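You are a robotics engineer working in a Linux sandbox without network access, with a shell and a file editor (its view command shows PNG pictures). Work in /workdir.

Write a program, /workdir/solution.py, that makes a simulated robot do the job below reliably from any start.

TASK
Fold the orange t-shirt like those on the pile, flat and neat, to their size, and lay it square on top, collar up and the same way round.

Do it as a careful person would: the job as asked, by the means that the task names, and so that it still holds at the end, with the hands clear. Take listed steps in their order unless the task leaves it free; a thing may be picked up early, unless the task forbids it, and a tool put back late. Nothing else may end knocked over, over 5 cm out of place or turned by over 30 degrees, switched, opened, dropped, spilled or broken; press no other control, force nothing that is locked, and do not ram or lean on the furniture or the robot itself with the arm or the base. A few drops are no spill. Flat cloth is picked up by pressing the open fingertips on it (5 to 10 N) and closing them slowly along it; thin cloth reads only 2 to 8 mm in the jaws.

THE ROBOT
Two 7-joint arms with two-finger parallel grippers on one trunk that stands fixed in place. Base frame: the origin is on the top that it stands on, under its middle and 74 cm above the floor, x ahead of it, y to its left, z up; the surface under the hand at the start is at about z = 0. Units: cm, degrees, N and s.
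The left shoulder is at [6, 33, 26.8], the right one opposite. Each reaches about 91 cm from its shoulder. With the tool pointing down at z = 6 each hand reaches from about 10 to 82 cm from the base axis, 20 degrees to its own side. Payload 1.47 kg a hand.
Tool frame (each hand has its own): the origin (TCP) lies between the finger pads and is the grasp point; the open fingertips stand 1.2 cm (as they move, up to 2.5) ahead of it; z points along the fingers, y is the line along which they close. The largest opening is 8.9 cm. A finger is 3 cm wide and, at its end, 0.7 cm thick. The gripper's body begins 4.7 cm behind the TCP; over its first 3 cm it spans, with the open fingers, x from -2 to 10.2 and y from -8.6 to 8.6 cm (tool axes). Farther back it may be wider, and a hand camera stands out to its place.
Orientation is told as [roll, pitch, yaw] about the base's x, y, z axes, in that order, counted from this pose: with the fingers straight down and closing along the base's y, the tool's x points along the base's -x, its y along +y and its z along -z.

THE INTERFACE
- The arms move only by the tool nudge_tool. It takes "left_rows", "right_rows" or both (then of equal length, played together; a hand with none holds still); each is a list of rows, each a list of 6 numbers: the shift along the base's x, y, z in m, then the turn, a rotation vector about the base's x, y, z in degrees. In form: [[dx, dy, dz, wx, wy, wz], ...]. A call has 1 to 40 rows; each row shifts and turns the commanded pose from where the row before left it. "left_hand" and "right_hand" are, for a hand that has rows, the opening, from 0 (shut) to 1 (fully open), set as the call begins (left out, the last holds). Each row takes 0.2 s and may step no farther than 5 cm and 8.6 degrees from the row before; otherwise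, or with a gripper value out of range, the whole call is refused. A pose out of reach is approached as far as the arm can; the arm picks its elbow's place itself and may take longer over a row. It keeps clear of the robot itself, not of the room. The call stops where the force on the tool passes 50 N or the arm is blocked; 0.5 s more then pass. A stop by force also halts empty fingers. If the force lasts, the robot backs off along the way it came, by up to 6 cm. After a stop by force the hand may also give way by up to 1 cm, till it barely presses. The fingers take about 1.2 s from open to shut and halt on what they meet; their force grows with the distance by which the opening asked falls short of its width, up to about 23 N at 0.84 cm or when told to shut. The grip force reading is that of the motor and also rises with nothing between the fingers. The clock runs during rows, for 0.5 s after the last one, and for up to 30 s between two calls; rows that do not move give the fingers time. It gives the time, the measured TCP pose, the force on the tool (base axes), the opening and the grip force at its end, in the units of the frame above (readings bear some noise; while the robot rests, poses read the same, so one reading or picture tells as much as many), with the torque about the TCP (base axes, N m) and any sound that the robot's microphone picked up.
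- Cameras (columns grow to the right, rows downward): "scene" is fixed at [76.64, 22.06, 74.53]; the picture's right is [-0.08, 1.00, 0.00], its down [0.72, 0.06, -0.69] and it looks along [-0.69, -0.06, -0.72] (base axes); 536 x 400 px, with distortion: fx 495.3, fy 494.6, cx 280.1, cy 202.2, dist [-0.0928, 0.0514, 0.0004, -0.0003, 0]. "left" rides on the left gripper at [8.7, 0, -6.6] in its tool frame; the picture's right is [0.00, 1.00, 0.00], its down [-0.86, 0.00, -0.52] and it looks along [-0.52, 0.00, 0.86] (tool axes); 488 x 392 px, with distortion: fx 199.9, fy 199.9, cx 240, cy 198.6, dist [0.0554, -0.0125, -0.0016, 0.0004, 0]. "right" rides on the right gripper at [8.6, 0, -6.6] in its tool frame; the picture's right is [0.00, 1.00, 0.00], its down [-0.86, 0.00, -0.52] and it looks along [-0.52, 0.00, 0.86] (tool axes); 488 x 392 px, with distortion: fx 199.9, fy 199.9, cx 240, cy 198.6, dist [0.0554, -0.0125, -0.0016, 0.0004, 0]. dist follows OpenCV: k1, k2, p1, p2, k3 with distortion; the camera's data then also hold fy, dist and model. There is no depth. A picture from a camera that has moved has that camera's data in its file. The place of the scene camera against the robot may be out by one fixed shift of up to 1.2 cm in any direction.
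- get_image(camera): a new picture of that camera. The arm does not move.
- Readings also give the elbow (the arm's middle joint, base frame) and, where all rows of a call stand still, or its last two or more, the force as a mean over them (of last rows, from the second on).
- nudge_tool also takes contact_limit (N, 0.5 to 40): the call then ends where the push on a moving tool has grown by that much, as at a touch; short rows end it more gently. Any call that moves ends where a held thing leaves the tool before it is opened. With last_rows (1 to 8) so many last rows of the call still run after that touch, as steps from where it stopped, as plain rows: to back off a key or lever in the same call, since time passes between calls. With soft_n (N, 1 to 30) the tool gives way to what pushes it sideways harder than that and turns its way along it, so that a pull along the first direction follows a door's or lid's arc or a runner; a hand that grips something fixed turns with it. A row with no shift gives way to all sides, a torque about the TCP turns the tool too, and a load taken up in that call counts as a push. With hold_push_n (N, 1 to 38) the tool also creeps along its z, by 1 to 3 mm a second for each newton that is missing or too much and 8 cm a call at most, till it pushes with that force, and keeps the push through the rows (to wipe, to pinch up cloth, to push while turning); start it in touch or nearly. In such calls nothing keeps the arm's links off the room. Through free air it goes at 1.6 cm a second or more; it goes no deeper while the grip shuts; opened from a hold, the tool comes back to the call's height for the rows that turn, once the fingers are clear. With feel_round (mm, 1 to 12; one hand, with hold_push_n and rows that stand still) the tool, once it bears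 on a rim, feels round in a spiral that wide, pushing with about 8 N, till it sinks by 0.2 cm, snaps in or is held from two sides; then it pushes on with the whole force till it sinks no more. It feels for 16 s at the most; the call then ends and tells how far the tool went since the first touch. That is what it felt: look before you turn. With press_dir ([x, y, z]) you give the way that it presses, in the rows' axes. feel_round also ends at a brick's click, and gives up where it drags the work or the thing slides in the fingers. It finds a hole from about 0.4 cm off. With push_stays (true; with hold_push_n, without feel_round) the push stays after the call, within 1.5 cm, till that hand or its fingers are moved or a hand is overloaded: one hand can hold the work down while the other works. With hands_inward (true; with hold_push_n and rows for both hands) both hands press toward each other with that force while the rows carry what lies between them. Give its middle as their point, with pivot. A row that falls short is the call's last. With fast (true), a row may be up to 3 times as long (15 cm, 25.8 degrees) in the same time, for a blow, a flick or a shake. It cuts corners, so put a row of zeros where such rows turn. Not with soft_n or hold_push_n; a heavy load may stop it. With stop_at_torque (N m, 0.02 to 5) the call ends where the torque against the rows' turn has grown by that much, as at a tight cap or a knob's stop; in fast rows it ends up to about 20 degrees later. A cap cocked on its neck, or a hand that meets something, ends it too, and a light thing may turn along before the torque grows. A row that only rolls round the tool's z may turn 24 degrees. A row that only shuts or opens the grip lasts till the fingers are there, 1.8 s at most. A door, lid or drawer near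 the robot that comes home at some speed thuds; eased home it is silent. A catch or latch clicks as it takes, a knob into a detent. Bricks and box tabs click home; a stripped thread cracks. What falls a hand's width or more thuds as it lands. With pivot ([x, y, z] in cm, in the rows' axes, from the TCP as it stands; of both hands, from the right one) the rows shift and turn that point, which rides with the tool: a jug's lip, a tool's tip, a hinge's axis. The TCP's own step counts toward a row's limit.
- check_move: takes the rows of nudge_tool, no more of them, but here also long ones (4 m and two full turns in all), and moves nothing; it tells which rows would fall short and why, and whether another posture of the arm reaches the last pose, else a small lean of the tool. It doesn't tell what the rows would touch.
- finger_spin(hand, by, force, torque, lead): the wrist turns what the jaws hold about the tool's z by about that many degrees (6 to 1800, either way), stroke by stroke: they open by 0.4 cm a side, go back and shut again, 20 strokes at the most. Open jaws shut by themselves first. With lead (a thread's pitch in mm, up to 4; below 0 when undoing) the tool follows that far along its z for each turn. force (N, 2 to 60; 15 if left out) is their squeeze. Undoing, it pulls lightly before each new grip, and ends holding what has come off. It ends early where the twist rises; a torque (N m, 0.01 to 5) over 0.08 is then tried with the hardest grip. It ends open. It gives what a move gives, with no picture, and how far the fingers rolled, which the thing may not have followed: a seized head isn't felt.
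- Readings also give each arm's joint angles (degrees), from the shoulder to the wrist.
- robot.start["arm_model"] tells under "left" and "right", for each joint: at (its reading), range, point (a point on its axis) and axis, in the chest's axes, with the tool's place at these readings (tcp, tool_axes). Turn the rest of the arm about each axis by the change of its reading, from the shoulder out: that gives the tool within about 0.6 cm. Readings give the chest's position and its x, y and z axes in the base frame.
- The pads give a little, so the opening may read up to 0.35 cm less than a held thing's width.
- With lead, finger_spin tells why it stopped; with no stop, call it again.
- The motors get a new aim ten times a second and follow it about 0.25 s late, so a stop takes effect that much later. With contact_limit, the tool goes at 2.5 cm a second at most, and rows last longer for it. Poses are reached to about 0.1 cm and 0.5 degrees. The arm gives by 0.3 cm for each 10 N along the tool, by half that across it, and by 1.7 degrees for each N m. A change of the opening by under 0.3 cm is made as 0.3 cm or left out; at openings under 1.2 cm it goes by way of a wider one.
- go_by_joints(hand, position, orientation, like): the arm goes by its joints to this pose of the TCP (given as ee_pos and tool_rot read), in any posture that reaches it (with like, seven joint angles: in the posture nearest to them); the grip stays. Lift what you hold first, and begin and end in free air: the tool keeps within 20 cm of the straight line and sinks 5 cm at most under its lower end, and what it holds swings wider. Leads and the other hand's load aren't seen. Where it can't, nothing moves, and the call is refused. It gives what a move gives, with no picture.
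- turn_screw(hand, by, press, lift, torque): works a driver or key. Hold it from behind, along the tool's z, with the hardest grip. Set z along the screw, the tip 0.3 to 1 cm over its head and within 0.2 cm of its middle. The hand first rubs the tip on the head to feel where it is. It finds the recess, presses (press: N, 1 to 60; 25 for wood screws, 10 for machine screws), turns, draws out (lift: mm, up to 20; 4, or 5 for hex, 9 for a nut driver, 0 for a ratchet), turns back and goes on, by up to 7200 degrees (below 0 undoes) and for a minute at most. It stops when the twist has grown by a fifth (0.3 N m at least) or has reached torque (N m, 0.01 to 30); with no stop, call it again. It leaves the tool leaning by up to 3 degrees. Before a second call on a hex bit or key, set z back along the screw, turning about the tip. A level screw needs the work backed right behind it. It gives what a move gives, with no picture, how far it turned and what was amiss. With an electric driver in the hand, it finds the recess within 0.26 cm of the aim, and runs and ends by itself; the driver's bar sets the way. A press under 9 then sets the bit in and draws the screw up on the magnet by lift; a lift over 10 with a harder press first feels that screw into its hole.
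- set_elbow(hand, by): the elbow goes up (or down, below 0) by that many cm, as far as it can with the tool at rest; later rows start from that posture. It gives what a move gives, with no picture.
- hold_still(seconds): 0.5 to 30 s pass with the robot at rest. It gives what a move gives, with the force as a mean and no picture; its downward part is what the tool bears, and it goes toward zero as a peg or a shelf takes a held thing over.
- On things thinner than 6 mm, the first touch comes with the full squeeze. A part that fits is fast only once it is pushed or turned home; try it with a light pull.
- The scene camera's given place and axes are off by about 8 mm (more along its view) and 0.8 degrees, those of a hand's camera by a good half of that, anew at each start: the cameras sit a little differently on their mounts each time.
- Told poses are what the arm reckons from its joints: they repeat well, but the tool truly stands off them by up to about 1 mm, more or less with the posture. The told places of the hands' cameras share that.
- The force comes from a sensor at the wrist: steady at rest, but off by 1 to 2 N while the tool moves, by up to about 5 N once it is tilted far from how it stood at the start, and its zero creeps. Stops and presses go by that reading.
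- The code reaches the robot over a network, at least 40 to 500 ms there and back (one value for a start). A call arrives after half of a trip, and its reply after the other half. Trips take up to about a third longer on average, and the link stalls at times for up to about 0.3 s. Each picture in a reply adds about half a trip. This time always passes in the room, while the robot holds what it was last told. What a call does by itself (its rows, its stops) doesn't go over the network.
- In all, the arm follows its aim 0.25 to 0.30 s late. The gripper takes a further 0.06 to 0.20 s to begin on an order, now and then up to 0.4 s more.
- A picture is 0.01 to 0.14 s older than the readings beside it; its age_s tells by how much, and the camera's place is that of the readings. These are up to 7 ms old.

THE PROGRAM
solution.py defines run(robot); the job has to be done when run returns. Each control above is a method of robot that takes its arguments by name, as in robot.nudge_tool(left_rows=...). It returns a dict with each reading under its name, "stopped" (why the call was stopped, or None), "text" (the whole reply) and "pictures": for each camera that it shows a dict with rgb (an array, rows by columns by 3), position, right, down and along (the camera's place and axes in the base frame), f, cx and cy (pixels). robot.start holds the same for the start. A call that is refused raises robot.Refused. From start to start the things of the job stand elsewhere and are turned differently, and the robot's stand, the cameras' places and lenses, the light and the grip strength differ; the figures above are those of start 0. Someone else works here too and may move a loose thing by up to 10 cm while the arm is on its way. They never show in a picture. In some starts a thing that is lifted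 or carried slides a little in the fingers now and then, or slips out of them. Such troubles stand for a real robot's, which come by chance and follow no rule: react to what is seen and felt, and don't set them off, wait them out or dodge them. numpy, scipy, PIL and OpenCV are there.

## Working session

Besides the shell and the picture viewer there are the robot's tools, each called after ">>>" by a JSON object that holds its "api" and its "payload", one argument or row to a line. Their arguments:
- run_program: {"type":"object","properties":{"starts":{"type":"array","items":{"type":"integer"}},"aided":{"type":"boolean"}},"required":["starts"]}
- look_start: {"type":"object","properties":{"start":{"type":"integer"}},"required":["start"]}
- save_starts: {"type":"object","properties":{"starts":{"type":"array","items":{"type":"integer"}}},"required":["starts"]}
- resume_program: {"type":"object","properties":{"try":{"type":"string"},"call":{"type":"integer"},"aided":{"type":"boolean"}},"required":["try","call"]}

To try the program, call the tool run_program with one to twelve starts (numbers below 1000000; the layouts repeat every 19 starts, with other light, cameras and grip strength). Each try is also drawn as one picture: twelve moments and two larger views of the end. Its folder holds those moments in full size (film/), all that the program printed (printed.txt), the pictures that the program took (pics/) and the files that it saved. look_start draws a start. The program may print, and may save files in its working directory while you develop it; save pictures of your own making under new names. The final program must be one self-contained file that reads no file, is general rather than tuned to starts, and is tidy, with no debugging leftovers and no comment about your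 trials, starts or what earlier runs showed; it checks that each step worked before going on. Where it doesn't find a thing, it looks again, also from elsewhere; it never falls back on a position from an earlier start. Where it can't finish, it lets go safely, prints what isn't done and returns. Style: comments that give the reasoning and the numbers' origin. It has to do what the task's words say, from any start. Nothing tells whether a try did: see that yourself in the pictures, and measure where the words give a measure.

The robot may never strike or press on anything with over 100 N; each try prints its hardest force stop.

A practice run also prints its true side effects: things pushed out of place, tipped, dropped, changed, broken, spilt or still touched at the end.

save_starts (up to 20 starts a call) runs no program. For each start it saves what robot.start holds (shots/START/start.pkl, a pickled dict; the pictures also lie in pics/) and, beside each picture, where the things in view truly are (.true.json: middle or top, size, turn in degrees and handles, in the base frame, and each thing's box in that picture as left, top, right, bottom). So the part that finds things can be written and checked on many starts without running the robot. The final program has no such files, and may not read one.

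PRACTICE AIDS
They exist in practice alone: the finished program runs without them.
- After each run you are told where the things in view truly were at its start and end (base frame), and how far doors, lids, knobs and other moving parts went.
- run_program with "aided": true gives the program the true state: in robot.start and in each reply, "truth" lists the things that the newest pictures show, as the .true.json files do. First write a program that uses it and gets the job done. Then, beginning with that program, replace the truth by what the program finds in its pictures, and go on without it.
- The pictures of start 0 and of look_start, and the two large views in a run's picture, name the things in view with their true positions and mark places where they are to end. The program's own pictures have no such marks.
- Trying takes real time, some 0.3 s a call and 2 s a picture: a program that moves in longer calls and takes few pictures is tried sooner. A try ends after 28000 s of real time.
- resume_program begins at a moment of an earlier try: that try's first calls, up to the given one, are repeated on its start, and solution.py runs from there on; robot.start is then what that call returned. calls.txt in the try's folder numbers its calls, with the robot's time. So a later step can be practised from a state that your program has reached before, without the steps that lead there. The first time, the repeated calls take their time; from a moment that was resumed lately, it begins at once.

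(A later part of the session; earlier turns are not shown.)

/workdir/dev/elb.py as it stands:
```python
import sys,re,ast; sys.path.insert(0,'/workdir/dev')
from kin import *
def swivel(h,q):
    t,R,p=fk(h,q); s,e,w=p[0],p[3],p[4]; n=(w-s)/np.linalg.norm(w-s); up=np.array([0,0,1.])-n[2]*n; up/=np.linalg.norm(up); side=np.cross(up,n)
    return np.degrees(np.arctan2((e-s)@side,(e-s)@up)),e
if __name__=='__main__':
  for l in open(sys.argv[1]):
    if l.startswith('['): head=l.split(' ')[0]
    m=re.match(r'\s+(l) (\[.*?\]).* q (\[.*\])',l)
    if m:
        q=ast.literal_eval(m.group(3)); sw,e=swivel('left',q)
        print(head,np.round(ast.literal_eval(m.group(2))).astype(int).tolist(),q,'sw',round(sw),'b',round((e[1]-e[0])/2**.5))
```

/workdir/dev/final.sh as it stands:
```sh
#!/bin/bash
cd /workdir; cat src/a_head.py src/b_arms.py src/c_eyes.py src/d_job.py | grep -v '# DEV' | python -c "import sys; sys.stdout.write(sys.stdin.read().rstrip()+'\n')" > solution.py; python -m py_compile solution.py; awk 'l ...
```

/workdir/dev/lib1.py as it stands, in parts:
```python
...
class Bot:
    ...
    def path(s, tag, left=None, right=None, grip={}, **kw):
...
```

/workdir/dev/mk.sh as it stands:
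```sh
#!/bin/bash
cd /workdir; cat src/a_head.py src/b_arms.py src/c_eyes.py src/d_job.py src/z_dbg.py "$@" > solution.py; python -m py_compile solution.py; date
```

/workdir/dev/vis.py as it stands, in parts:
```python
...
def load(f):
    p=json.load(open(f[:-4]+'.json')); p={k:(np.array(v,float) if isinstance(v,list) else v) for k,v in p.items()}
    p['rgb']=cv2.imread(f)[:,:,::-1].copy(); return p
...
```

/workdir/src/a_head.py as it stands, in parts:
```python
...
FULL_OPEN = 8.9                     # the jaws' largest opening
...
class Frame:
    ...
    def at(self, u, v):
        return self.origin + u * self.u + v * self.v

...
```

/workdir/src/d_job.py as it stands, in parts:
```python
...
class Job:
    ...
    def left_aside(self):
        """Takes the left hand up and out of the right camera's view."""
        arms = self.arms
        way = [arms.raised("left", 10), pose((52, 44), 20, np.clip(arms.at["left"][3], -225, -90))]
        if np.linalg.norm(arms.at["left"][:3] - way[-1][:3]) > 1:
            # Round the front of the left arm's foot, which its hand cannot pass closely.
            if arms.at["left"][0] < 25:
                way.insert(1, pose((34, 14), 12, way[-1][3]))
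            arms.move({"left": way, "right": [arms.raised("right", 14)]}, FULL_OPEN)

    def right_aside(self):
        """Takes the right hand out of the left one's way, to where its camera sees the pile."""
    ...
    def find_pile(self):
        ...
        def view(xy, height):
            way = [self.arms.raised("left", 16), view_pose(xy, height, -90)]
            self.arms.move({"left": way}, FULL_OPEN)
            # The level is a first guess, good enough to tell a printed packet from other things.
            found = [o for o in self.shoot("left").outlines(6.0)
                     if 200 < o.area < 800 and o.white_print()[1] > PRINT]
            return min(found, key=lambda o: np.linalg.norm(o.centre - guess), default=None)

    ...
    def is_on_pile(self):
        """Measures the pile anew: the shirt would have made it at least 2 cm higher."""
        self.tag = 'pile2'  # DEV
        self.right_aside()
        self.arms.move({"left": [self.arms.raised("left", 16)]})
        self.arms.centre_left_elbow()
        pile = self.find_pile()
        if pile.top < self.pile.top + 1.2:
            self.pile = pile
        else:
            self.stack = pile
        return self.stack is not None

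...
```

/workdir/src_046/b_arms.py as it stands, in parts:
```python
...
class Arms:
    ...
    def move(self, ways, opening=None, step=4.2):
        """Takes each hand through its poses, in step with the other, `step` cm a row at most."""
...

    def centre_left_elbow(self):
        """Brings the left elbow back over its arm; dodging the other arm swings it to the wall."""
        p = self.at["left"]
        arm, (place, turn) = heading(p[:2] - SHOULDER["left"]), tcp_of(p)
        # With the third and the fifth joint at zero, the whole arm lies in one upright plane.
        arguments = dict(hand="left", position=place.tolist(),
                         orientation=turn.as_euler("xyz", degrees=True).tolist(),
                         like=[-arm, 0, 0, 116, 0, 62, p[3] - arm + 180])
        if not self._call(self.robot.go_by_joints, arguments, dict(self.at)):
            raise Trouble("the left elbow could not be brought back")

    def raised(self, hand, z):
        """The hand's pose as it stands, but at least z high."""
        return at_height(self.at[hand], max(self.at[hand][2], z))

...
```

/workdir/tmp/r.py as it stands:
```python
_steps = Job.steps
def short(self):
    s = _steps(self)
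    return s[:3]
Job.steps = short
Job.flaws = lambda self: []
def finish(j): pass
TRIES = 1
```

```bash
cd /workdir; for s in 046_start198 046_start205 047_start228 047_start236; do echo $s; python dev/elb.py runs/$s/log.txt 2>/dev/null | sed -n 1,12p; done; python - <<'E'
import json,glob,pickle
for s in sorted(glob.glob('shots/*/start.pkl'))[:25]:
    d=pickle.load(open(s,'rb')); print(s,d['left_joint angles'],d['left_ee_pos'],d['left_elbow'])
E
```

```text
046_start198
[1] [52, 44, 20, -90, 0, 0] [-61, 1, 48, 116, -1, 62, 77] sw 1 b 16
[10] [56, 29, 21, -90, 0, 15] [-39, 16, 57, 104, -29, 74, 117] sw 15 b 14
[12] [47, 9, 21, -90, 0, 15] [-20, 16, 65, 104, -26, 80, 142] sw 16 b 10
[14] [41, 18, 23, -150, 9, 8] [-15, -28, 40, 135, 7, 62, 49] sw -22 b 21
[16] [68, 34, 27, -90, 0, 15] [-14, 36, 34, 61, -34, 91, 105] sw 22 b 6
[18] [52, 41, 23, -90, 0, 15] [-40, -2, 38, 116, -14, 66, 93] sw -1 b 16
[20] [66, 41, 23, -90, 0, 15] [-27, 30, 37, 77, -33, 80, 102] sw 19 b 10
[22] [52, 44, 20, -90, 0, 0] [-52, 0, 39, 117, 0, 62, 76] sw 0 b 16
[26] [45, 36, 9, -252, 0, 0] [-42, -6, 38, 143, 5, 42, -80] sw -4 b 16
[27] [45, 36, 3, -252, 0, 0] [-42, 5, 37, 145, -6, 30, -71] sw 3 b 16
[30] [45, 36, 1, -252, 0, 0] [-41, 9, 35, 145, -11, 27, -67] sw 5 b 15
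[31] [45, 36, 0, -252, 0, 0] [-40, 10, 34, 145, -13, 26, -66] sw 6 b 15
046_start205
[1] [52, 44, 20, -90, 0, 0] [-46, 1, 33, 116, 0, 62, 77] sw 1 b 16
[10] [52, 25, 21, -90, 0, 15] [-29, 3, 47, 112, -18, 70, 115] sw 2 b 14
[12] [42, 5, 21, -90, 0, 15] [-14, 11, 62, 108, -20, 79, 144] sw 11 b 11
[14] [37, 14, 23, -150, 7, 11] [-3, -27, 37, 134, 4, 68, 58] sw -20 b 23
[16] [60, 34, 27, -90, 0, 15] [-21, 16, 32, 89, -23, 81, 105] sw 10 b 12
[18] [48, 36, 23, -90, 0, 15] [-26, -10, 28, 123, -11, 66, 95] sw -6 b 17
[20] [62, 36, 23, -90, 0, 15] [-24, 20, 33, 90, -26, 76, 105] sw 12 b 11
[22] [52, 44, 20, -90, 0, 0] [-42, 0, 28, 116, 0, 62, 76] sw 0 b 16
[26] [37, 33, 9, -247, -4, 0] [-18, -17, 18, 153, 7, 47, -72] sw -6 b 19
[27] [37, 33, 3, -246, 0, 0] [-18, -9, 20, 160, 6, 28, -70] sw -3 b 17
[30] [37, 33, 1, -246, 0, 0] [-19, -4, 20, 160, 3, 23, -69] sw -1 b 16
[31] [38, 33, 0, -246, 0, 0] [-19, -2, 20, 160, 2, 21, -68] sw -1 b 16
047_start228
[1] [52, 44, 20, -90, 0, 0] [-37, 0, 24, 116, 0, 62, 76] sw 0 b 16
[10] [52, 30, 21, -90, 0, 15] [-24, 1, 35, 115, -16, 67, 108] sw 1 b 15
[12] [42, 10, 21, -90, 0, 15] [-9, 0, 48, 114, -12, 75, 133] sw 0 b 14
[14] [37, 19, 23, -150, 1, 13] [-1, -24, 29, 133, 0, 72, 54] sw -15 b 23
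[16] [61, 38, 27, -90, 0, 15] [-16, 16, 21, 87, -21, 79, 98] sw 7 b 11
[18] [52, 40, 23, -90, 0, 15] [-20, -2, 19, 116, -15, 66, 95] sw -1 b 16
[20] [66, 40, 23, -90, 0, 15] [-16, 26, 21, 80, -25, 77, 99] sw 10 b 9
[22] [52, 44, 20, -90, 0, 0] [-32, 1, 19, 116, 0, 62, 76] sw 0 b 16
[26] [38, 37, 9, -247, 0, 0] [-17, -16, 10, 154, 4, 42, -77] sw -3 b 20
[27] [39, 37, 3, -247, 0, 0] [-18, -5, 11, 157, 2, 28, -75] sw -1 b 17
[30] [38, 37, 1, -247, 0, 0] [-18, -1, 10, 158, 1, 23, -75] sw 0 b 16
[31] [39, 37, 0, -247, 0, 0] [-18, 0, 10, 158, 1, 22, -75] sw 0 b 16
047_start236
[1] [52, 44, 20, -90, 0, 0] [-49, 0, 35, 116, 0, 62, 77] sw 0 b 16
[10] [57, 29, 21, -90, 0, 15] [-30, 14, 46, 103, -25, 73, 114] sw 11 b 13
[12] [47, 9, 21, -90, 0, 15] [-13, 14, 56, 104, -23, 79, 139] sw 13 b 10
[14] [42, 18, 23, -150, 10, 9] [-10, -26, 35, 135, 3, 60, 51] sw -18 b 22
[16] [68, 35, 27, -90, 0, 15] [-14, 34, 31, 63, -31, 90, 103] sw 19 b 6
[18] [52, 41, 23, -90, 0, 15] [-32, -2, 29, 116, -14, 65, 93] sw -1 b 16
[20] [66, 41, 23, -90, 0, 15] [-23, 28, 30, 78, -29, 78, 100] sw 15 b 10
[22] [52, 44, 20, -90, 0, 0] [-43, 1, 30, 116, 0, 62, 76] sw 1 b 16
[26] [45, 36, 9, -252, 0, 0] [-29, -5, 25, 143, 3, 41, -78] sw -2 b 16
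[27] [45, 36, 3, -252, 0, 0] [-29, 4, 24, 145, -3, 30, -74] sw 2 b 15
[30] [45, 36, 1, -252, 0, 0] [-35, 8, 29, 145, -10, 26, -68] sw 4 b 15
[31] [45, 36, 0, -252, 0, 0] [-34, 10, 29, 145, -11, 26, -67] sw 5 b 15
shots/0/start.pkl [-46.7, -35.5, 29.1, 130.9, 16.6, 81.4, 155.0] [38.33, 37.5, 30.89] [-1.21, 21.62, 53.3]
shots/1/start.pkl [-72.3, -20.5, 47.0, 127.1, 16.1, 68.0, 146.8] [44.0, 46.58, 24.92] [7.49, 25.3, 55.52]
shots/10/start.pkl [-65.5, -28.4, 38.6, 124.5, 17.4, 78.9, 146.1] [41.32, 44.24, 30.51] [4.7, 22.31, 54.49]
shots/11/start.pkl [-45.4, -18.1, 19.1, 124.8, 6.1, 72.4, 151.1] [41.78, 48.64, 28.59] [4.09, 28.7, 56.21]
shots/12/start.pkl [-48.4, -33.3, 22.9, 126.1, 12.4, 85.2, 150.1] [37.05, 42.37, 33.97] [-0.49, 22.61, 53.91]
shots/13/start.pkl [-62.1, -24.5, 31.3, 124.3, 12.7, 77.3, 144.0] [40.15, 48.29, 30.49] [4.6, 24.61, 55.31]
shots/14/start.pkl [-55.8, -20.0, 26.9, 128.0, 9.6, 70.2, 146.5] [40.89, 49.4, 26.88] [4.81, 26.99, 55.9]
shots/15/start.pkl [-55.0, -30.7, 33.2, 130.7, 16.7, 76.2, 150.3] [40.11, 41.41, 28.63] [1.91, 22.2, 54.2]
shots/16/start.pkl [-65.5, -17.9, 41.7, 128.3, 13.0, 65.9, 149.3] [43.94, 46.6, 24.02] [6.99, 26.81, 55.91]
shots/17/start.pkl [-53.1, -24.9, 28.8, 124.9, 12.0, 77.6, 150.7] [41.13, 44.41, 30.64] [3.11, 25.01, 55.31]
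shots/18/start.pkl [-54.6, -20.2, 24.9, 129.6, 9.0, 69.1, 145.7] [40.16, 49.96, 26.16] [4.5, 27.09, 55.9]
shots/2/start.pkl [-51.7, -30.5, 22.5, 126.5, 11.3, 82.3, 146.5] [37.21, 45.61, 32.69] [0.89, 23.31, 54.51]
shots/3/start.pkl [-69.0, -20.5, 42.8, 126.2, 14.7, 69.7, 146.8] [43.46, 47.13, 26.13] [6.99, 25.5, 55.6]
shots/4/start.pkl [-49.4, -16.1, 30.2, 120.4, 8.4, 73.8, 157.5] [45.32, 43.71, 29.34] [5.5, 28.4, 56.18]
shots/5/start.pkl [-58.4, -19.9, 30.5, 125.9, 10.5, 71.6, 147.2] [41.87, 48.56, 27.71] [5.3, 26.69, 55.89]
shots/6/start.pkl [-65.4, -23.6, 31.1, 121.9, 12.2, 78.9, 141.2] [39.61, 50.41, 31.62] [5.29, 24.9, 55.4]
shots/7/start.pkl [-44.6, -21.6, 10.7, 119.2, 3.9, 82.2, 144.8] [37.44, 52.24, 34.19] [2.39, 28.1, 55.9]
shots/8/start.pkl [-56.3, -46.1, 28.8, 148.1, 21.0, 75.2, 139.0] [32.1, 42.55, 24.01] [-1.8, 16.7, 50.4]
shots/9/start.pkl [-51.7, -18.6, 18.7, 124.7, 6.2, 73.2, 144.4] [39.51, 52.44, 28.88] [4.4, 28.3, 56.21]
```

```bash
cd /workdir; python dev/elb.py runs/046_start198/log.txt; cat > dev/q3.py <<'E'
import sys,re,ast,glob; sys.path.insert(0,'/workdir/dev')
from elb import *
for f in sys.argv[1:]:
    out=[];mb=0;ms=0;rq=0
    for l in open(f):
        m=re.match(r'\s+([lr]) (\[.*?\]).* q (\[.*\])',l)
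        if m:
            q=ast.literal_eval(m.group(3)); p=ast.literal_eval(m.group(2))
            if m.group(1)=='r': rq=max(rq,abs(q[2])); continue
            sw,e=swivel('left',q); mb=max(mb,(e[1]-e[0])/2**.5); ms=max(ms,sw)
            if abs(p[0]-52)+abs(p[1]-44)+abs(p[2]-20)<1: out.append(f'{q[2]}/{round(sw)}')
    print(f.split('/')[1],' '.join(out),'max b',round(mb),'max sw',round(ms),'right q3',rq)
E
python dev/q3.py runs/046_start*/log.txt
```

```text
[1] [52, 44, 20, -90, 0, 0] [-61, 1, 48, 116, -1, 62, 77] sw 1 b 16
[10] [56, 29, 21, -90, 0, 15] [-39, 16, 57, 104, -29, 74, 117] sw 15 b 14
[12] [47, 9, 21, -90, 0, 15] [-20, 16, 65, 104, -26, 80, 142] sw 16 b 10
[14] [41, 18, 23, -150, 9, 8] [-15, -28, 40, 135, 7, 62, 49] sw -22 b 21
[16] [68, 34, 27, -90, 0, 15] [-14, 36, 34, 61, -34, 91, 105] sw 22 b 6
[18] [52, 41, 23, -90, 0, 15] [-40, -2, 38, 116, -14, 66, 93] sw -1 b 16
[20] [66, 41, 23, -90, 0, 15] [-27, 30, 37, 77, -33, 80, 102] sw 19 b 10
[22] [52, 44, 20, -90, 0, 0] [-52, 0, 39, 117, 0, 62, 76] sw 0 b 16
[26] [45, 36, 9, -252, 0, 0] [-42, -6, 38, 143, 5, 42, -80] sw -4 b 16
[27] [45, 36, 3, -252, 0, 0] [-42, 5, 37, 145, -6, 30, -71] sw 3 b 16
[30] [45, 36, 1, -252, 0, 0] [-41, 9, 35, 145, -11, 27, -67] sw 5 b 15
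[31] [45, 36, 0, -252, 0, 0] [-40, 10, 34, 145, -13, 26, -66] sw 6 b 15
[32] [45, 36, 0, -252, 0, 0] [-40, 10, 34, 145, -13, 26, -65] sw 6 b 15
[33] [45, 36, 0, -252, 0, 0] [-40, 10, 34, 145, -13, 26, -65] sw 6 b 15
[34] [37, 28, 8, -227, -15, 16] [-23, -2, 40, 140, -10, 60, -24] sw -1 b 15
[35] [29, 21, 2, -202, 0, 0] [-4, -23, 40, 170, 29, 31, -14] sw -15 b 22
[36] [29, 21, 2, -202, 0, 0] [-4, -23, 40, 170, 29, 31, -14] sw -15 b 22
[37] [27, 19, 7, -202, -9, 6] [-7, -26, 44, 158, 21, 55, -5] sw -19 b 22
[38] [52, 44, 20, -202, 0, 0] [-30, 0, 17, 116, 0, 62, -35] sw 0 b 16
[44] [14, 6, 9, -202, -3, 11] [9, -36, 63, 151, 33, 64, 22] sw -34 b 29
[45] [14, 7, 3, -202, 0, 0] [15, -32, 67, 164, 48, 40, 16] sw -30 b 29
[48] [14, 6, 1, -202, 0, 0] [11, -26, 73, 164, 50, 33, 16] sw -25 b 26
[49] [14, 6, 0, -202, 0, 0] [8, -23, 76, 164, 49, 30, 16] sw -22 b 24
[50] [14, 6, 0, -202, 0, 0] [8, -23, 76, 164, 49, 30, 16] sw -22 b 24
[51] [14, 6, 0, -202, 0, 0] [8, -23, 76, 164, 49, 30, 16] sw -22 b 24
[52] [22, 14, 8, -227, -15, 16] [-5, -18, 54, 149, 15, 65, -11] sw -15 b 20
[53] [30, 21, 2, -252, 0, 0] [-1, -19, 33, 168, 21, 28, -61] sw -10 b 21
[54] [30, 21, 2, -252, 0, 0] [-1, -19, 33, 168, 21, 29, -60] sw -10 b 21
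[55] [32, 23, 7, -252, -5, 2] [-8, -22, 30, 159, 15, 46, -63] sw -11 b 21
[56] [52, 44, 20, -225, 0, 0] [-27, 1, 13, 116, 0, 62, -58] sw 0 b 16
[62] [59, 12, 11, -136, 0, 0] [4, 27, 21, 98, -11, 57, 73] sw 10 b 5
[63] [54, 6, 3, -136, -4, -4] [6, 30, 23, 107, -8, 45, 76] sw 11 b 3
[66] [54, 6, 1, -136, -4, -4] [7, 33, 22, 107, -8, 43, 77] sw 12 b 2
[67] [53, 6, 0, -136, -4, -4] [7, 34, 22, 107, -9, 42, 77] sw 12 b 2
[68] [53, 6, 0, -136, -4, -4] [7, 34, 22, 107, -9, 42, 77] sw 12 b 2
[69] [53, 6, 0, -136, -4, -4] [7, 34, 22, 107, -9, 42, 77] sw 12 b 2
[70] [43, 18, 14, -136, -21, 8] [1, 10, 22, 114, -2, 78, 69] sw 4 b 11
[71] [32, 29, 3, -136, -34, 23] [0, 15, 18, 133, -14, 72, 73] sw 5 b 9
[72] [32, 29, 3, -136, -34, 23] [0, 15, 18, 133, -14, 72, 72] sw 5 b 9
[73] [31, 30, 8, -136, -34, 23] [0, 6, 17, 135, -12, 78, 68] sw 2 b 12
[74] [41, 28, 13, -136, -1, 0] [-5, -17, 12, 147, 5, 51, 46] sw -4 b 21
[75] [52, 44, 20, -136, 0, 0] [-14, 0, 1, 117, 0, 62, 30] sw 0 b 16
[81] [46, 25, 11, -137, 0, 0] [-2, -5, 14, 139, 1, 46, 52] sw -1 b 16
[82] [40, 20, 4, -137, -4, -4] [1, -1, 17, 147, 9, 37, 54] sw 0 b 15
[85] [40, 20, 2, -137, -4, -4] [1, 1, 17, 148, 8, 32, 55] sw 0 b 14
[86] [40, 19, 1, -137, -4, -4] [2, 5, 17, 148, 7, 29, 56] sw 1 b 13
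[87] [40, 19, 1, -137, -4, -4] [2, 5, 17, 148, 7, 29, 56] sw 1 b 13
[88] [40, 19, 1, -137, -4, -4] [1, 5, 17, 148, 8, 29, 55] sw 1 b 13
[89] [40, 19, 1, -137, -4, -4] [1, 5, 17, 148, 8, 29, 55] sw 1 b 13
[90] [52, 12, 8, -137, -7, -6] [4, 20, 16, 113, 2, 51, 61] sw 5 b 7
[91] [70, 8, 10, -137, -4, -7] [11, 53, 12, 54, -2, 73, 63] sw 10 b -3
[92] [58, 22, 12, -137, -7, -6] [-1, 20, 12, 104, 3, 61, 51] sw 4 b 8
[93] [48, 32, 3, -137, -6, -6] [-9, 13, 8, 132, 6, 41, 36] sw 2 b 12
[94] [48, 32, 3, -137, -6, -6] [-9, 13, 8, 132, 6, 41, 37] sw 2 b 12
[95] [48, 32, 7, -137, -6, -6] [-9, 6, 7, 131, 6, 49, 36] sw 1 b 14
[96] [57, 31, 13, -137, 0, 0] [-8, 13, 12, 113, -3, 53, 48] sw 3 b 11
[97] [52, 44, 20, -137, 0, 0] [-18, 0, 5, 116, 0, 62, 29] sw 0 b 16
[101] [52, 44, 20, -137, 0, 0] [-18, 0, 5, 116, 0, 62, 29] sw 0 b 16
[102] [52, 44, 20, -137, 0, 0] [-18, 0, 5, 116, 0, 62, 29] sw 0 b 16
[103] [66, 40, 27, -90, 0, 15] [0, 25, -1, 73, -14, 81, 91] sw -1 b 7
[105] [52, 41, 23, -90, 0, 15] [0, -2, -2, 116, -16, 66, 94] sw 0 b 16
[107] [66, 41, 23, -90, 0, 15] [0, 25, -2, 79, -14, 74, 92] sw -1 b 7
[110] [47, 19, 21, -135, 11, 10] [13, -12, 11, 130, -13, 56, 76] sw -3 b 19
[112] [42, 28, 8, -135, 0, 0] [9, -8, -1, 148, 0, 39, 54] sw 0 b 18
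[113] [42, 28, 5, -134, 0, 0] [9, -3, -1, 150, 0, 32, 53] sw 0 b 16
[115] [42, 28, 3, -135, 0, 0] [9, 0, 0, 150, 0, 28, 54] sw 0 b 15
[116] [42, 28, 0, -135, 1, 0] [9, 4, 0, 150, 0, 23, 53] sw 0 b 13
[117] [42, 28, 0, -135, 0, 0] [9, 4, 0, 150, 0, 24, 53] sw 0 b 13
[118] [42, 28, 0, -135, 0, 0] [9, 4, 0, 150, 0, 24, 53] sw 0 b 13
[119] [37, 45, 5, -159, 0, 1] [-2, -9, -19, 156, -7, 32, 5] sw 3 b 20
[120] [44, 62, 5, -193, 0, 0] [-12, 16, -25, 125, 11, 40, -59] sw -7 b 14
[121] [58, 71, 9, -229, 0, 0] [-26, 41, -14, 77, 11, 62, -91] sw -9 b 13
[123] [56, 59, 9, -313, 0, 0] [-28, 25, 0, 101, 0, 52, -160] sw 0 b 14
[126] [65, 45, 15, -313, -18, 25] [0, 45, -2, 61, -23, 90, -131] sw -1 b 2
[129] [71, 39, 8, -313, -11, 25] [4, 57, -1, 51, -22, 84, -125] sw -1 b -2
[131] [71, 39, 8, -314, -11, 25] [4, 57, -1, 51, -22, 84, -125] sw -1 b -2
[132] [71, 39, 13, -313, -10, 25] [4, 54, 0, 49, -23, 89, -126] sw 0 b -1
[134] [71, 39, 16, -313, -9, 25] [4, 52, 0, 48, -23, 90, -126] sw 0 b -1
[135] [70, 39, 16, -313, -9, 25] [12, 53, -17, 49, -10, 88, -131] sw -14 b -2
[136] [66, 40, 27, -90, 0, 15] [38, 37, -59, 72, 17, 82, 73] sw -35 b 0
[138] [52, 41, 23, -90, 0, 15] [95, 13, -102, 117, -1, 63, 83] sw -15 b 12
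[140] [66, 40, 23, -90, 0, 15] [38, 38, -58, 79, 17, 75, 73] sw -34 b 0
[142] [66, 40, 23, -90, 0, 15] [38, 38, -58, 78, 17, 75, 73] sw -35 b 0
[143] [66, 40, 23, -90, 0, 15] [38, 38, -58, 78, 17, 75, 73] sw -35 b 0
[145] [66, 40, 23, -90, 0, 15] [38, 38, -58, 78, 17, 75, 73] sw -35 b 0
[146] [66, 40, 23, -90, 0, 15] [13, 27, -19, 79, -6, 74, 87] sw -9 b 5
[147] [66, 40, 27, -90, 0, 15] [13, 26, -19, 74, -6, 80, 87] sw -9 b 5
[149] [52, 41, 23, -90, 0, 15] [18, -2, -19, 116, -17, 66, 95] sw 1 b 16
[151] [66, 41, 23, -90, 0, 15] [13, 27, -19, 79, -6, 74, 87] sw -9 b 5
[153] [60, 46, 25, -180, 15, 0] [-3, 2, -12, 110, 5, 51, -18] sw -1 b 16
046_start198 48/1 39/0 17/0 13/0 1/0 5/0 5/0 5/0 max b 29 max sw 22 right q3 38
046_start199 22/0 20/0 4/0 5/0 -6/0 -4/0 -4/0 -4/0 max b 28 max sw 10 right q3 34
046_start205 33/1 28/0 5/0 9/0 2/0 1/0 1/0 1/0 max b 30 max sw 12 right q3 36
046_start210 29/1 24/0 3/0 6/0 -2/0 -1/0 -1/0 -1/0 max b 28 max sw 13 right q3 40
046_start211 29/1 24/0 5/0 5/0 -4/0 -3/0 -3/0 -3/0 max b 29 max sw 21 right q3 38
046_start213 29/1 22/0 5/0 2/0 -7/0 -5/0 -5/0 -5/0 max b 30 max sw 16 right q3 28
046_start214 26/0 18/0 2/0 -19/0 -30/-1 -21/0 -21/0 -21/0 max b 31 max sw 13 right q3 50
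046_start216 39/1 31/0 6/0 6/0 -2/0 -2/0 -1/0 -1/0 -1/0 max b 28 max sw 13 right q3 44
046_start220 17/0 12/0 0/0 -1/0 -10/0 -6/0 -6/0 -6/0 max b 28 max sw 10 right q3 29
046_start221 29/1 26/0 8/0 8/0 -5/0 -3/0 -3/0 -3/0 max b 29 max sw 15 right q3 32
046_start222 18/0 12/0 0/0 -1/0 -7/0 -5/0 -5/0 -5/0 max b 30 max sw 11 right q3 34
046_start227 25/0 21/0 6/0 5/0 -4/0 -2/0 -2/0 -2/0 max b 29 max sw 10 right q3 34
```

```bash
cd /workdir; python - <<'E'
import re
p='src/b_arms.py'; s=open(p).read()
old=s[s.index('    def centre_left_elbow(self):'):s.index('        p = self.at["left"]\n        arm, (place')]
new='''    def centre_left_elbow(self):
        """Brings the left elbow back over its arm; the hand has to stand high, in free air.

        With the upper arm upright, the first and the third joint share one axis and may stand far
        apart. If a move takes the third near a quarter turn, the elbow swings out to the wall.
        """
        if abs(self.reply["left_joint angles"][2]) < 15:
            return
'''
s=s.replace(old,new); open(p,'w').write(s)
p='src/d_job.py'; s=open(p).read()
s=s.replace('''            arms.move({"left": way, "right": [arms.raised("right", 14)]}, FULL_OPEN)
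''','''            arms.move({"left": way, "right": [arms.raised("right", 14)]}, FULL_OPEN)
        arms.centre_left_elbow()
''')
s=s.replace('''            self.arms.move({"left": way}, FULL_OPEN)
            # The level is''','''            self.arms.move({"left": way}, FULL_OPEN)
            self.arms.centre_left_elbow()
            # The level is''')
s=s.replace('''        self.arms.move({"left": [self.arms.raised("left", 16)]})
        self.arms.centre_left_elbow()
''','')
open(p,'w').write(s)
E
grep -n -B3 -A3 centre_left src/d_job.py; : > tmp/r.py; cat >> tmp/r.py <<'E'
def finish(j): pass
E
dev/mk.sh tmp/r.py
```

```text
119-            if arms.at["left"][0] < 25:
120-                way.insert(1, pose((34, 14), 12, way[-1][3]))
121-            arms.move({"left": way, "right": [arms.raised("right", 14)]}, FULL_OPEN)
122:        arms.centre_left_elbow()
123-
124-    def right_aside(self):
125-        """Takes the right hand out of the left one's way, to where its camera sees the pile."""
--
197-        def view(xy, height):
198-            way = [self.arms.raised("left", 16), view_pose(xy, height, -90)]
199-            self.arms.move({"left": way}, FULL_OPEN)
200:            self.arms.centre_left_elbow()
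201-            # The level is a first guess, good enough to tell a printed packet from other things.
202-            found = [o for o in self.shoot("left").outlines(6.0)
203-                     if 200 < o.area < 800 and o.white_print()[1] > PRINT]
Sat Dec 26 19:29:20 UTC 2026
```

>>> {"api": "run_program", "payload": {
  "starts": [354916,198,214,236,1,3,6,8,10,13,16,7]
}}

```text
start 354916: the program ran to its end; ended at 341 s after 175 calls; force stops 0; side effects: none; picture: runs/056_start354916/film.png
truly, at the start (base frame, cm): orange t-shirt middle [29.2, 11.5, 0.2], its own corners (two of the hem, then the upper outer ends) [[54.5, 9.1, 0.2], [34.5, -13.4, 0.3], [6.4, 1.0, 0.3], [36.9, 35.4, 0.3]], the middle of its top edge [15.7, 23.4, 0.2], 100% lying open; folded orange t-shirt middle [62.2, 41.4, 5.1], turned 77.0 degrees; folded orange t-shirt middle [62.1, 41.8, 3.0], turned 78.0 degrees; folded orange t-shirt middle [62.5, 41.0, 1.0], turned 75.0 degrees; hard hat middle [43.1, 84.1, 7.0], turned 125.0 degrees
truly, at the end (base frame, cm): orange t-shirt middle [62.6, 41.2, 7.2], its own corners (two of the hem, then the upper outer ends) [[51.8, 38.6, 7.0], [53.9, 49.0, 6.8], [60.1, 36.8, 7.1], [61.8, 45.8, 7.4]], the middle of its top edge [53.4, 43.9, 6.7], 28% lying open; folded orange t-shirt middle [62.2, 41.4, 5.1], turned 77.0 degrees; folded orange t-shirt middle [62.1, 41.8, 3.0], turned 78.0 degrees; folded orange t-shirt middle [62.5, 41.0, 1.0], turned 75.0 degrees
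Trouble: a pinch did not take all plies of the fold.
The shirt lies folded on the pile.

start 198: the program ran to its end; ended at 322 s after 163 calls; force stops 0; side effects: none; picture: runs/056_start198/film.png
truly, at the start (base frame, cm): orange t-shirt middle [34.3, 15.1, 0.2], its own corners (two of the hem, then the upper outer ends) [[59.2, 10.4, 0.2], [37.2, -10.1, 0.3], [10.5, 6.8, 0.3], [44.2, 38.2, 0.3]], the middle of its top edge [22.0, 28.3, 0.2], 100% lying open; folded orange t-shirt middle [65.7, 46.2, 5.1], turned 35.0 degrees; folded orange t-shirt middle [65.5, 46.8, 3.0], turned 37.0 degrees; folded orange t-shirt middle [65.5, 45.9, 1.0], turned 34.0 degrees
truly, at the end (base frame, cm): orange t-shirt middle [66.5, 45.8, 7.2], its own corners (two of the hem, then the upper outer ends) [[57.6, 49.9, 6.9], [64.4, 55.6, 6.8], [63.5, 45.5, 6.7], [68.2, 50.0, 7.6]], the middle of its top edge [61.1, 54.3, 6.3], 30% lying open; folded orange t-shirt middle [65.7, 46.2, 5.1], turned 35.0 degrees; folded orange t-shirt middle [65.5, 46.8, 3.0], turned 37.0 degrees; folded orange t-shirt middle [65.5, 45.9, 1.0], turned 34.0 degrees
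The shirt lies folded on the pile.

start 214: the program ran to its end; ended at 301 s after 161 calls; force stops 0; side effects: none; picture: runs/056_start214/film.png
truly, at the start (base frame, cm): orange t-shirt middle [33.1, 20.1, 0.2], its own corners (two of the hem, then the upper outer ends) [[58.2, 16.2, 0.2], [36.9, -5.1, 0.3], [9.7, 11.0, 0.3], [42.3, 43.5, 0.3]], the middle of its top edge [20.4, 32.8, 0.2], 100% lying open; folded orange t-shirt middle [61.8, 43.8, 5.1], turned 17.0 degrees; folded orange t-shirt middle [62.2, 44.2, 3.0], turned 18.0 degrees; folded orange t-shirt middle [61.9, 43.3, 1.0], turned 16.0 degrees
truly, at the end (base frame, cm): orange t-shirt middle [61.7, 43.1, 7.2], its own corners (two of the hem, then the upper outer ends) [[55.4, 50.4, 7.0], [64.1, 53.7, 6.9], [57.5, 44.2, 7.0], [65.3, 47.2, 7.4]], the middle of its top edge [58.5, 52.8, 6.3], 29% lying open; folded orange t-shirt middle [61.9, 43.8, 5.1], turned 17.0 degrees; folded orange t-shirt middle [62.2, 44.2, 3.0], turned 18.0 degrees; folded orange t-shirt middle [61.9, 43.3, 1.0], turned 16.0 degrees
The shirt lies folded on the pile.

start 236: the program ran to its end; ended at 328 s after 164 calls; force stops 0; side effects: none; picture: runs/056_start236/film.png
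truly, at the start (base frame, cm): orange t-shirt middle [34.3, 15.1, 0.2], its own corners (two of the hem, then the upper outer ends) [[59.2, 10.4, 0.2], [37.2, -10.1, 0.3], [10.5, 6.8, 0.3], [44.2, 38.2, 0.3]], the middle of its top edge [22.0, 28.3, 0.2], 100% lying open; folded orange t-shirt middle [65.7, 46.2, 5.1], turned 35.0 degrees; folded orange t-shirt middle [65.5, 46.8, 3.0], turned 37.0 degrees; folded orange t-shirt middle [65.5, 45.9, 1.0], turned 34.0 degrees
truly, at the end (base frame, cm): orange t-shirt middle [66.1, 45.7, 7.2], its own corners (two of the hem, then the upper outer ends) [[57.8, 49.5, 7.1], [64.2, 54.9, 6.9], [60.8, 46.7, 6.9], [66.5, 48.9, 7.0]], the middle of its top edge [60.7, 54.7, 6.2], 30% lying open; folded orange t-shirt middle [65.7, 46.2, 5.1], turned 35.0 degrees; folded orange t-shirt middle [65.5, 46.8, 3.0], turned 37.0 degrees; folded orange t-shirt middle [65.5, 45.9, 1.0], turned 34.0 degrees
The shirt lies folded on the pile.

start 1: the program ran to its end; ended at 283 s after 168 calls; force stops 0; side effects: none; picture: runs/056_start1/film.png
truly, at the start (base frame, cm): orange t-shirt middle [30.2, 14.2, 0.2], its own corners (two of the hem, then the upper outer ends) [[55.7, 13.8, 0.2], [37.4, -10.2, 0.3], [8.2, 2.1, 0.3], [36.2, 38.7, 0.3]], the middle of its top edge [15.9, 25.2, 0.2], 100% lying open; folded orange t-shirt middle [66.7, 46.0, 5.1], turned 20.0 degrees; folded orange t-shirt middle [67.0, 46.4, 3.0], turned 21.0 degrees; folded orange t-shirt middle [66.7, 45.6, 1.0], turned 18.0 degrees; hard hat middle [46.6, 87.7, 7.0], turned 125.0 degrees
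truly, at the end (base frame, cm): orange t-shirt middle [66.5, 45.5, 7.2], its own corners (two of the hem, then the upper outer ends) [[59.7, 52.6, 6.9], [66.6, 55.0, 7.0], [61.2, 46.6, 7.1], [70.0, 49.0, 7.5]], the middle of its top edge [62.8, 55.0, 6.4], 29% lying open; folded orange t-shirt middle [66.7, 46.0, 5.1], turned 20.0 degrees; folded orange t-shirt middle [67.0, 46.4, 3.0], turned 21.0 degrees; folded orange t-shirt middle [66.7, 45.6, 1.0], turned 18.0 degrees
The shirt lies folded on the pile.

start 3: the program ran to its end; ended at 311 s after 168 calls; force stops 0; side effects: none; picture: runs/056_start3/film.png
truly, at the start (base frame, cm): orange t-shirt middle [33.3, 15.7, 0.2], its own corners (two of the hem, then the upper outer ends) [[58.6, 13.3, 0.2], [38.5, -9.2, 0.3], [10.4, 5.3, 0.3], [41.2, 39.6, 0.3]], the middle of its top edge [19.9, 27.8, 0.2], 100% lying open; folded orange t-shirt middle [68.2, 40.9, 5.1], turned 26.0 degrees; folded orange t-shirt middle [68.3, 41.4, 3.0], turned 27.0 degrees; folded orange t-shirt middle [68.1, 40.5, 1.0], turned 25.0 degrees; hard hat middle [46.7, 87.7, 7.0], turned 125.0 degrees
truly, at the end (base frame, cm): orange t-shirt middle [68.0, 39.9, 7.2], its own corners (two of the hem, then the upper outer ends) [[59.9, 43.3, 6.8], [68.9, 49.4, 6.6], [62.8, 41.7, 6.7], [69.1, 44.1, 7.9]], the middle of its top edge [65.4, 51.0, 6.0], 32% lying open; folded orange t-shirt middle [68.2, 40.9, 5.1], turned 26.0 degrees; folded orange t-shirt middle [68.3, 41.4, 3.0], turned 27.0 degrees; folded orange t-shirt middle [68.1, 40.5, 1.0], turned 25.0 degrees
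The shirt lies folded on the pile.

start 6: the program ran to its end; ended at 339 s after 166 calls; force stops 0; side effects: none; picture: runs/056_start6/film.png
truly, at the start (base frame, cm): orange t-shirt middle [28.9, 14.2, 0.2], its own corners (two of the hem, then the upper outer ends) [[54.3, 12.1, 0.2], [34.5, -10.6, 0.3], [6.2, 3.4, 0.3], [36.3, 38.2, 0.3]], the middle of its top edge [15.3, 26.0, 0.2], 100% lying open; folded orange t-shirt middle [63.3, 38.9, 5.1], turned 14.0 degrees; folded orange t-shirt middle [63.7, 39.1, 3.0], turned 15.0 degrees; folded orange t-shirt middle [63.2, 38.2, 1.0], turned 13.0 degrees; hard hat middle [46.7, 87.7, 7.0], turned 125.0 degrees
truly, at the end (base frame, cm): orange t-shirt middle [63.3, 38.3, 7.3], its own corners (two of the hem, then the upper outer ends) [[57.3, 45.6, 7.0], [65.0, 47.7, 6.8], [59.4, 38.2, 7.1], [66.5, 41.4, 8.1]], the middle of its top edge [61.3, 48.7, 6.1], 29% lying open; folded orange t-shirt middle [63.3, 38.9, 5.1], turned 14.0 degrees; folded orange t-shirt middle [63.7, 39.1, 3.0], turned 15.0 degrees; folded orange t-shirt middle [63.2, 38.2, 1.0], turned 13.0 degrees
The shirt lies folded on the pile.

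start 8: the program ran to its end; ended at 277 s after 163 calls; force stops 0; side effects: none; picture: runs/056_start8/film.png
truly, at the start (base frame, cm): orange t-shirt middle [34.3, 15.1, 0.2], its own corners (two of the hem, then the upper outer ends) [[59.2, 10.4, 0.2], [37.2, -10.1, 0.3], [10.5, 6.8, 0.3], [44.2, 38.2, 0.3]], the middle of its top edge [22.0, 28.3, 0.2], 100% lying open; folded orange t-shirt middle [65.7, 46.2, 5.1], turned 35.0 degrees; folded orange t-shirt middle [65.6, 46.7, 3.0], turned 37.0 degrees; folded orange t-shirt middle [65.5, 45.9, 1.0], turned 34.0 degrees
truly, at the end (base frame, cm): orange t-shirt middle [66.0, 45.4, 7.3], its own corners (two of the hem, then the upper outer ends) [[56.2, 50.0, 6.9], [64.6, 55.7, 6.8], [60.9, 45.2, 7.0], [67.8, 49.8, 7.3]], the middle of its top edge [59.4, 53.0, 6.5], 28% lying open; folded orange t-shirt middle [65.7, 46.2, 5.1], turned 35.0 degrees; folded orange t-shirt middle [65.6, 46.7, 3.0], turned 37.0 degrees; folded orange t-shirt middle [65.5, 45.9, 1.0], turned 34.0 degrees
The shirt lies folded on the pile.

start 10: the program ran to its end; ended at 261 s after 154 calls; force stops 0; side effects: none; picture: runs/056_start10/film.png
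truly, at the start (base frame, cm): orange t-shirt middle [33.6, 15.4, 0.2], its own corners (two of the hem, then the upper outer ends) [[58.9, 13.8, 0.2], [39.6, -9.3, 0.3], [11.0, 4.3, 0.3], [40.7, 39.6, 0.3]], the middle of its top edge [19.8, 27.0, 0.2], 100% lying open; folded orange t-shirt middle [63.7, 42.6, 5.1], turned 26.0 degrees; folded orange t-shirt middle [63.8, 43.0, 3.0], turned 27.0 degrees; folded orange t-shirt middle [63.6, 42.2, 1.0], turned 25.0 degrees
truly, at the end (base frame, cm): orange t-shirt middle [63.8, 42.0, 7.2], its own corners (two of the hem, then the upper outer ends) [[56.0, 48.0, 6.9], [63.3, 51.6, 7.0], [59.3, 41.6, 7.0], [65.9, 47.2, 7.5]], the middle of its top edge [59.8, 51.1, 6.3], 28% lying open; folded orange t-shirt middle [63.7, 42.6, 5.1], turned 26.0 degrees; folded orange t-shirt middle [63.8, 43.0, 3.0], turned 27.0 degrees; folded orange t-shirt middle [63.6, 42.2, 1.0], turned 25.0 degrees
The shirt lies folded on the pile.

start 13: the program ran to its end; ended at 290 s after 161 calls; force stops 0; side effects: none; picture: runs/056_start13/film.png
truly, at the start (base frame, cm): orange t-shirt middle [28.4, 13.5, 0.2], its own corners (two of the hem, then the upper outer ends) [[53.6, 10.2, 0.2], [32.7, -11.5, 0.3], [5.2, 4.0, 0.3], [37.2, 37.1, 0.3]], the middle of its top edge [15.5, 26.1, 0.2], 100% lying open; folded orange t-shirt middle [59.8, 35.0, 5.1], turned 77.0 degrees; folded orange t-shirt middle [59.7, 35.5, 3.0], turned 78.0 degrees; folded orange t-shirt middle [60.1, 34.7, 1.0], turned 75.0 degrees; hard hat middle [43.1, 84.1, 7.0], turned 125.0 degrees
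truly, at the end (base frame, cm): orange t-shirt middle [60.8, 34.6, 7.2], its own corners (two of the hem, then the upper outer ends) [[51.5, 32.5, 6.9], [53.0, 40.8, 6.8], [57.0, 30.5, 7.1], [58.6, 39.7, 7.5]], the middle of its top edge [50.8, 37.1, 6.3], 29% lying open; folded orange t-shirt middle [59.8, 35.0, 5.1], turned 77.0 degrees; folded orange t-shirt middle [59.7, 35.5, 3.0], turned 78.0 degrees; folded orange t-shirt middle [60.1, 34.7, 1.0], turned 75.0 degrees
The shirt lies folded on the pile.

start 16: the program ran to its end; ended at 289 s after 155 calls; force stops 0; side effects: none; picture: runs/056_start16/film.png
truly, at the start (base frame, cm): orange t-shirt middle [34.7, 16.0, 0.2], its own corners (two of the hem, then the upper outer ends) [[59.4, 10.1, 0.2], [36.4, -9.4, 0.3], [10.6, 8.9, 0.3], [45.8, 38.6, 0.3]], the middle of its top edge [23.1, 29.7, 0.2], 100% lying open; folded orange t-shirt middle [63.7, 44.5, 5.1], turned 62.0 degrees; folded orange t-shirt middle [63.1, 44.6, 3.0], turned 63.0 degrees; folded orange t-shirt middle [63.4, 43.9, 1.0], turned 60.0 degrees; hard hat middle [46.7, 87.7, 7.0], turned 125.0 degrees
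truly, at the end (base frame, cm): orange t-shirt middle [64.9, 44.1, 7.3], its own corners (two of the hem, then the upper outer ends) [[56.7, 44.9, 6.9], [59.7, 51.0, 6.8], [60.2, 42.3, 7.1], [65.0, 47.6, 7.9]], the middle of its top edge [55.7, 49.5, 6.3], 29% lying open; folded orange t-shirt middle [63.7, 44.5, 5.1], turned 62.0 degrees; folded orange t-shirt middle [63.1, 44.6, 3.0], turned 63.0 degrees; folded orange t-shirt middle [63.4, 43.9, 1.0], turned 60.0 degrees
The shirt lies folded on the pile.

start 7: the program ran to its end; ended at 349 s after 169 calls; force stops 0; side effects: none; picture: runs/056_start7/film.png
truly, at the start (base frame, cm): orange t-shirt middle [31.2, 16.9, 0.2], its own corners (two of the hem, then the upper outer ends) [[56.6, 17.8, 0.2], [39.6, -7.1, 0.3], [9.9, 3.6, 0.3], [35.9, 41.6, 0.3]], the middle of its top edge [16.3, 27.1, 0.2], 100% lying open; folded orange t-shirt middle [63.0, 44.6, 5.1], turned 65.0 degrees; folded orange t-shirt middle [62.4, 44.7, 3.0], turned 66.0 degrees; folded orange t-shirt middle [62.7, 44.0, 1.0], turned 64.0 degrees
truly, at the end (base frame, cm): orange t-shirt middle [63.5, 44.2, 7.1], its own corners (two of the hem, then the upper outer ends) [[54.2, 43.6, 6.8], [57.6, 50.7, 6.9], [58.7, 41.8, 7.1], [63.1, 49.2, 7.5]], the middle of its top edge [53.8, 49.1, 6.1], 30% lying open; folded orange t-shirt middle [63.1, 44.6, 5.1], turned 65.0 degrees; folded orange t-shirt middle [62.4, 44.7, 3.0], turned 66.0 degrees; folded orange t-shirt middle [62.7, 44.0, 1.0], turned 64.0 degrees
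The shirt lies folded on the pile.
```

```bash
cd /workdir; dev/final.sh; python dev/q3.py runs/056_start*/log.txt; grep -c "'hand': 'left'" runs/056_start*/log.txt; grep -h REFUSED runs/056_start*/log.txt; cat dev/fin.py; python dev/fin.py tmp/b.png 056
```

```text
1058 solution.py
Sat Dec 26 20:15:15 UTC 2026
056_start1 47/1 47/1 -21/0 -21/0 -30/-1 -30/-1 -30/-1 -26/0 -26/0 -26/0 -30/-1 -30/-1 -30/-1 -19/0 -19/0 max b 28 max sw 10 right q3 39
056_start10 40/1 16/0 9/0 -3/0 -2/0 -13/0 -9/0 max b 26 max sw 7 right q3 32
056_start13 34/1 34/1 -23/0 -23/0 -35/-1 -10/0 -12/0 -16/0 -16/0 -16/0 -10/0 max b 29 max sw 11 right q3 34
056_start16 41/1 16/0 8/0 -4/0 -8/0 -19/0 -19/0 -19/0 -13/0 max b 28 max sw 9 right q3 42
056_start198 48/1 23/0 -19/0 -19/0 -29/0 -29/0 -29/0 -27/-1 -27/-1 -27/-1 -39/-1 -14/0 -9/0 max b 24 max sw 12 right q3 38
056_start214 26/0 26/0 9/0 -6/0 -17/0 -17/0 -17/0 -27/-1 -27/-1 -27/-1 -19/0 -19/0 max b 31 max sw 11 right q3 45
056_start236 35/1 35/1 -1/0 -14/0 -16/0 -16/0 -16/0 -25/-1 -25/-1 -25/-1 -16/0 -16/0 max b 25 max sw 17 right q3 35
056_start3 43/1 19/0 -23/0 -23/0 -34/-1 -34/0 -34/-1 -33/-1 -33/-1 -33/-1 -45/-1 -20/0 -20/0 -14/0 max b 25 max sw 11 right q3 41
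056_start354916 53/1 32/1 4/0 -8/0 -5/0 -12/0 -10/0 -6/0 max b 27 max sw 10 right q3 84
056_start6 36/1 36/1 -19/0 -19/0 -27/-1 -27/-1 -27/-1 -24/0 -24/0 -24/0 -28/-1 -28/-1 -28/-1 -21/0 -21/0 max b 29 max sw 8 right q3 43
056_start7 15/0 15/0 8/0 -2/0 -2/0 -9/0 -6/0 max b 27 max sw 4 right q3 35
056_start8 36/1 36/1 0/0 -13/0 -15/0 -15/0 -15/0 -24/0 -24/0 -24/0 -16/0 -16/0 max b 25 max sw 17 right q3 40
runs/056_start1/log.txt:17
runs/056_start10/log.txt:3
runs/056_start13/log.txt:11
runs/056_start16/log.txt:5
runs/056_start198/log.txt:12
runs/056_start214/log.txt:10
runs/056_start236/log.txt:12
runs/056_start3/log.txt:17
runs/056_start354916/log.txt:7
runs/056_start6/log.txt:14
runs/056_start7/log.txt:3
runs/056_start8/log.txt:12
# fin.py out.png RUNNO... : the last picture of each try from above, in the pile's frame, with the pile's true box
import sys,glob,json,os,numpy as np,cv2
src=open('/workdir/solution.py').read(); exec(src)
def shot(f):
    P=json.load(open(f[:-4]+'.json')); P['rgb']=cv2.cvtColor(cv2.imread(f),cv2.COLOR_BGR2RGB)
    return Shot('left',P,{'left':np.zeros(6)})
def pile(fs):
    os_=[max((o for o in shot(f).outlines(6.0) if 200<o.area<800),key=lambda o:o.white_print()[1]) for f in fs]
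    return Pile(os_)
ims=[]
for n in sys.argv[2:]:
  for d in sorted(glob.glob(f'/workdir/runs/{n}_start*'),key=lambda s:int(s.split('start')[1])):
    fs=sorted(glob.glob(d+'/pics/*_left.png')); name=d.split('start')[1]
    try: p=pile(fs[5:7]); s=pile(fs[-2:])
    except Exception as e: print(name,'no measure',e); continue
    G=p.frame; pts=G.local(s.outline.points); g=np.arange(-14,14,0.1)
    im=np.ascontiguousarray(np.clip(s.outline.shot.from_above(G,-g,g,s.top-1),0,255).astype(np.uint8))
    cv2.rectangle(im,(140-90,140-100),(140+90,140+100),(0,255,255),1)
    cv2.putText(im,f'{name} L{int(name)%19}',(4,14),0,0.5,(0,255,0),1); ims.append(im)
    print(name.rjust(7),'u %.1f %.1f v %.1f %.1f'%(pts[:,0].min(),pts[:,0].max(),pts[:,1].min(),pts[:,1].max()),'turn %.0f'%(nearest_turn(s.frame.angle,G.angle,90)-G.angle),'print',np.round(G.local(s.print_at)-G.local(p.print_at),1),'height %.1f'%(s.top-p.top),'collar %.1f'%s.outline.collar_span(Frame(s.print_at,G.angle)),'fill %.2f'%(s.outline.area/s.size.prod()),'left pics',len(fs))
while len(ims)%6: ims.append(ims[0]*0)
cv2.imwrite(sys.argv[1],cv2.cvtColor(np.vstack([np.hstack(ims[i:i+6]) for i in range(0,len(ims),6)]),cv2.COLOR_RGB2BGR))
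      1 u -9.8 11.0 v -9.1 8.1 turn 1 print [ 0.8 -0.4] height 2.5 collar 9.4 fill 0.89 left pics 25
      3 u -10.4 11.2 v -10.1 9.6 turn -6 print [2.  0.4] height 2.5 collar 9.4 fill 0.86 left pics 25
      6 u -9.7 11.0 v -8.8 8.4 turn -0 print [ 1.4 -0.2] height 2.6 collar 9.1 fill 0.91 left pics 25
      7 u -10.1 11.1 v -9.4 8.8 turn -1 print [ 1.4 -0.2] height 2.2 collar 9.1 fill 0.92 left pics 28
      8 u -10.2 10.5 v -9.9 8.5 turn 2 print [ 0.5 -0.7] height 2.4 collar 9.7 fill 0.88 left pics 25
     10 u -9.8 10.6 v -9.3 8.8 turn 1 print [1. 0.] height 2.7 collar 9.7 fill 0.87 left pics 25
     13 u -10.3 10.2 v -9.3 8.6 turn 1 print [ 0.5 -0.3] height 2.1 collar 9.7 fill 0.90 left pics 25
     16 u -10.2 10.4 v -9.1 9.7 turn -3 print [ 1.1 -0.1] height 2.5 collar 9.7 fill 0.90 left pics 25
    198 u -10.0 10.3 v -8.8 9.9 turn -0 print [0.8 0.5] height 2.9 collar 9.5 fill 0.87 left pics 25
    214 u -10.1 10.7 v -9.5 8.7 turn -1 print [ 0.6 -1. ] height 2.5 collar 9.6 fill 0.90 left pics 25
    236 u -10.1 10.6 v -8.7 9.1 turn -0 print [1.3 0.5] height 2.3 collar 9.8 fill 0.90 left pics 25
 354916 u -9.4 10.3 v -8.9 8.4 turn 0 print [ 0.6 -0.1] height 2.5 collar 9.5 fill 0.89 left pics 26
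```

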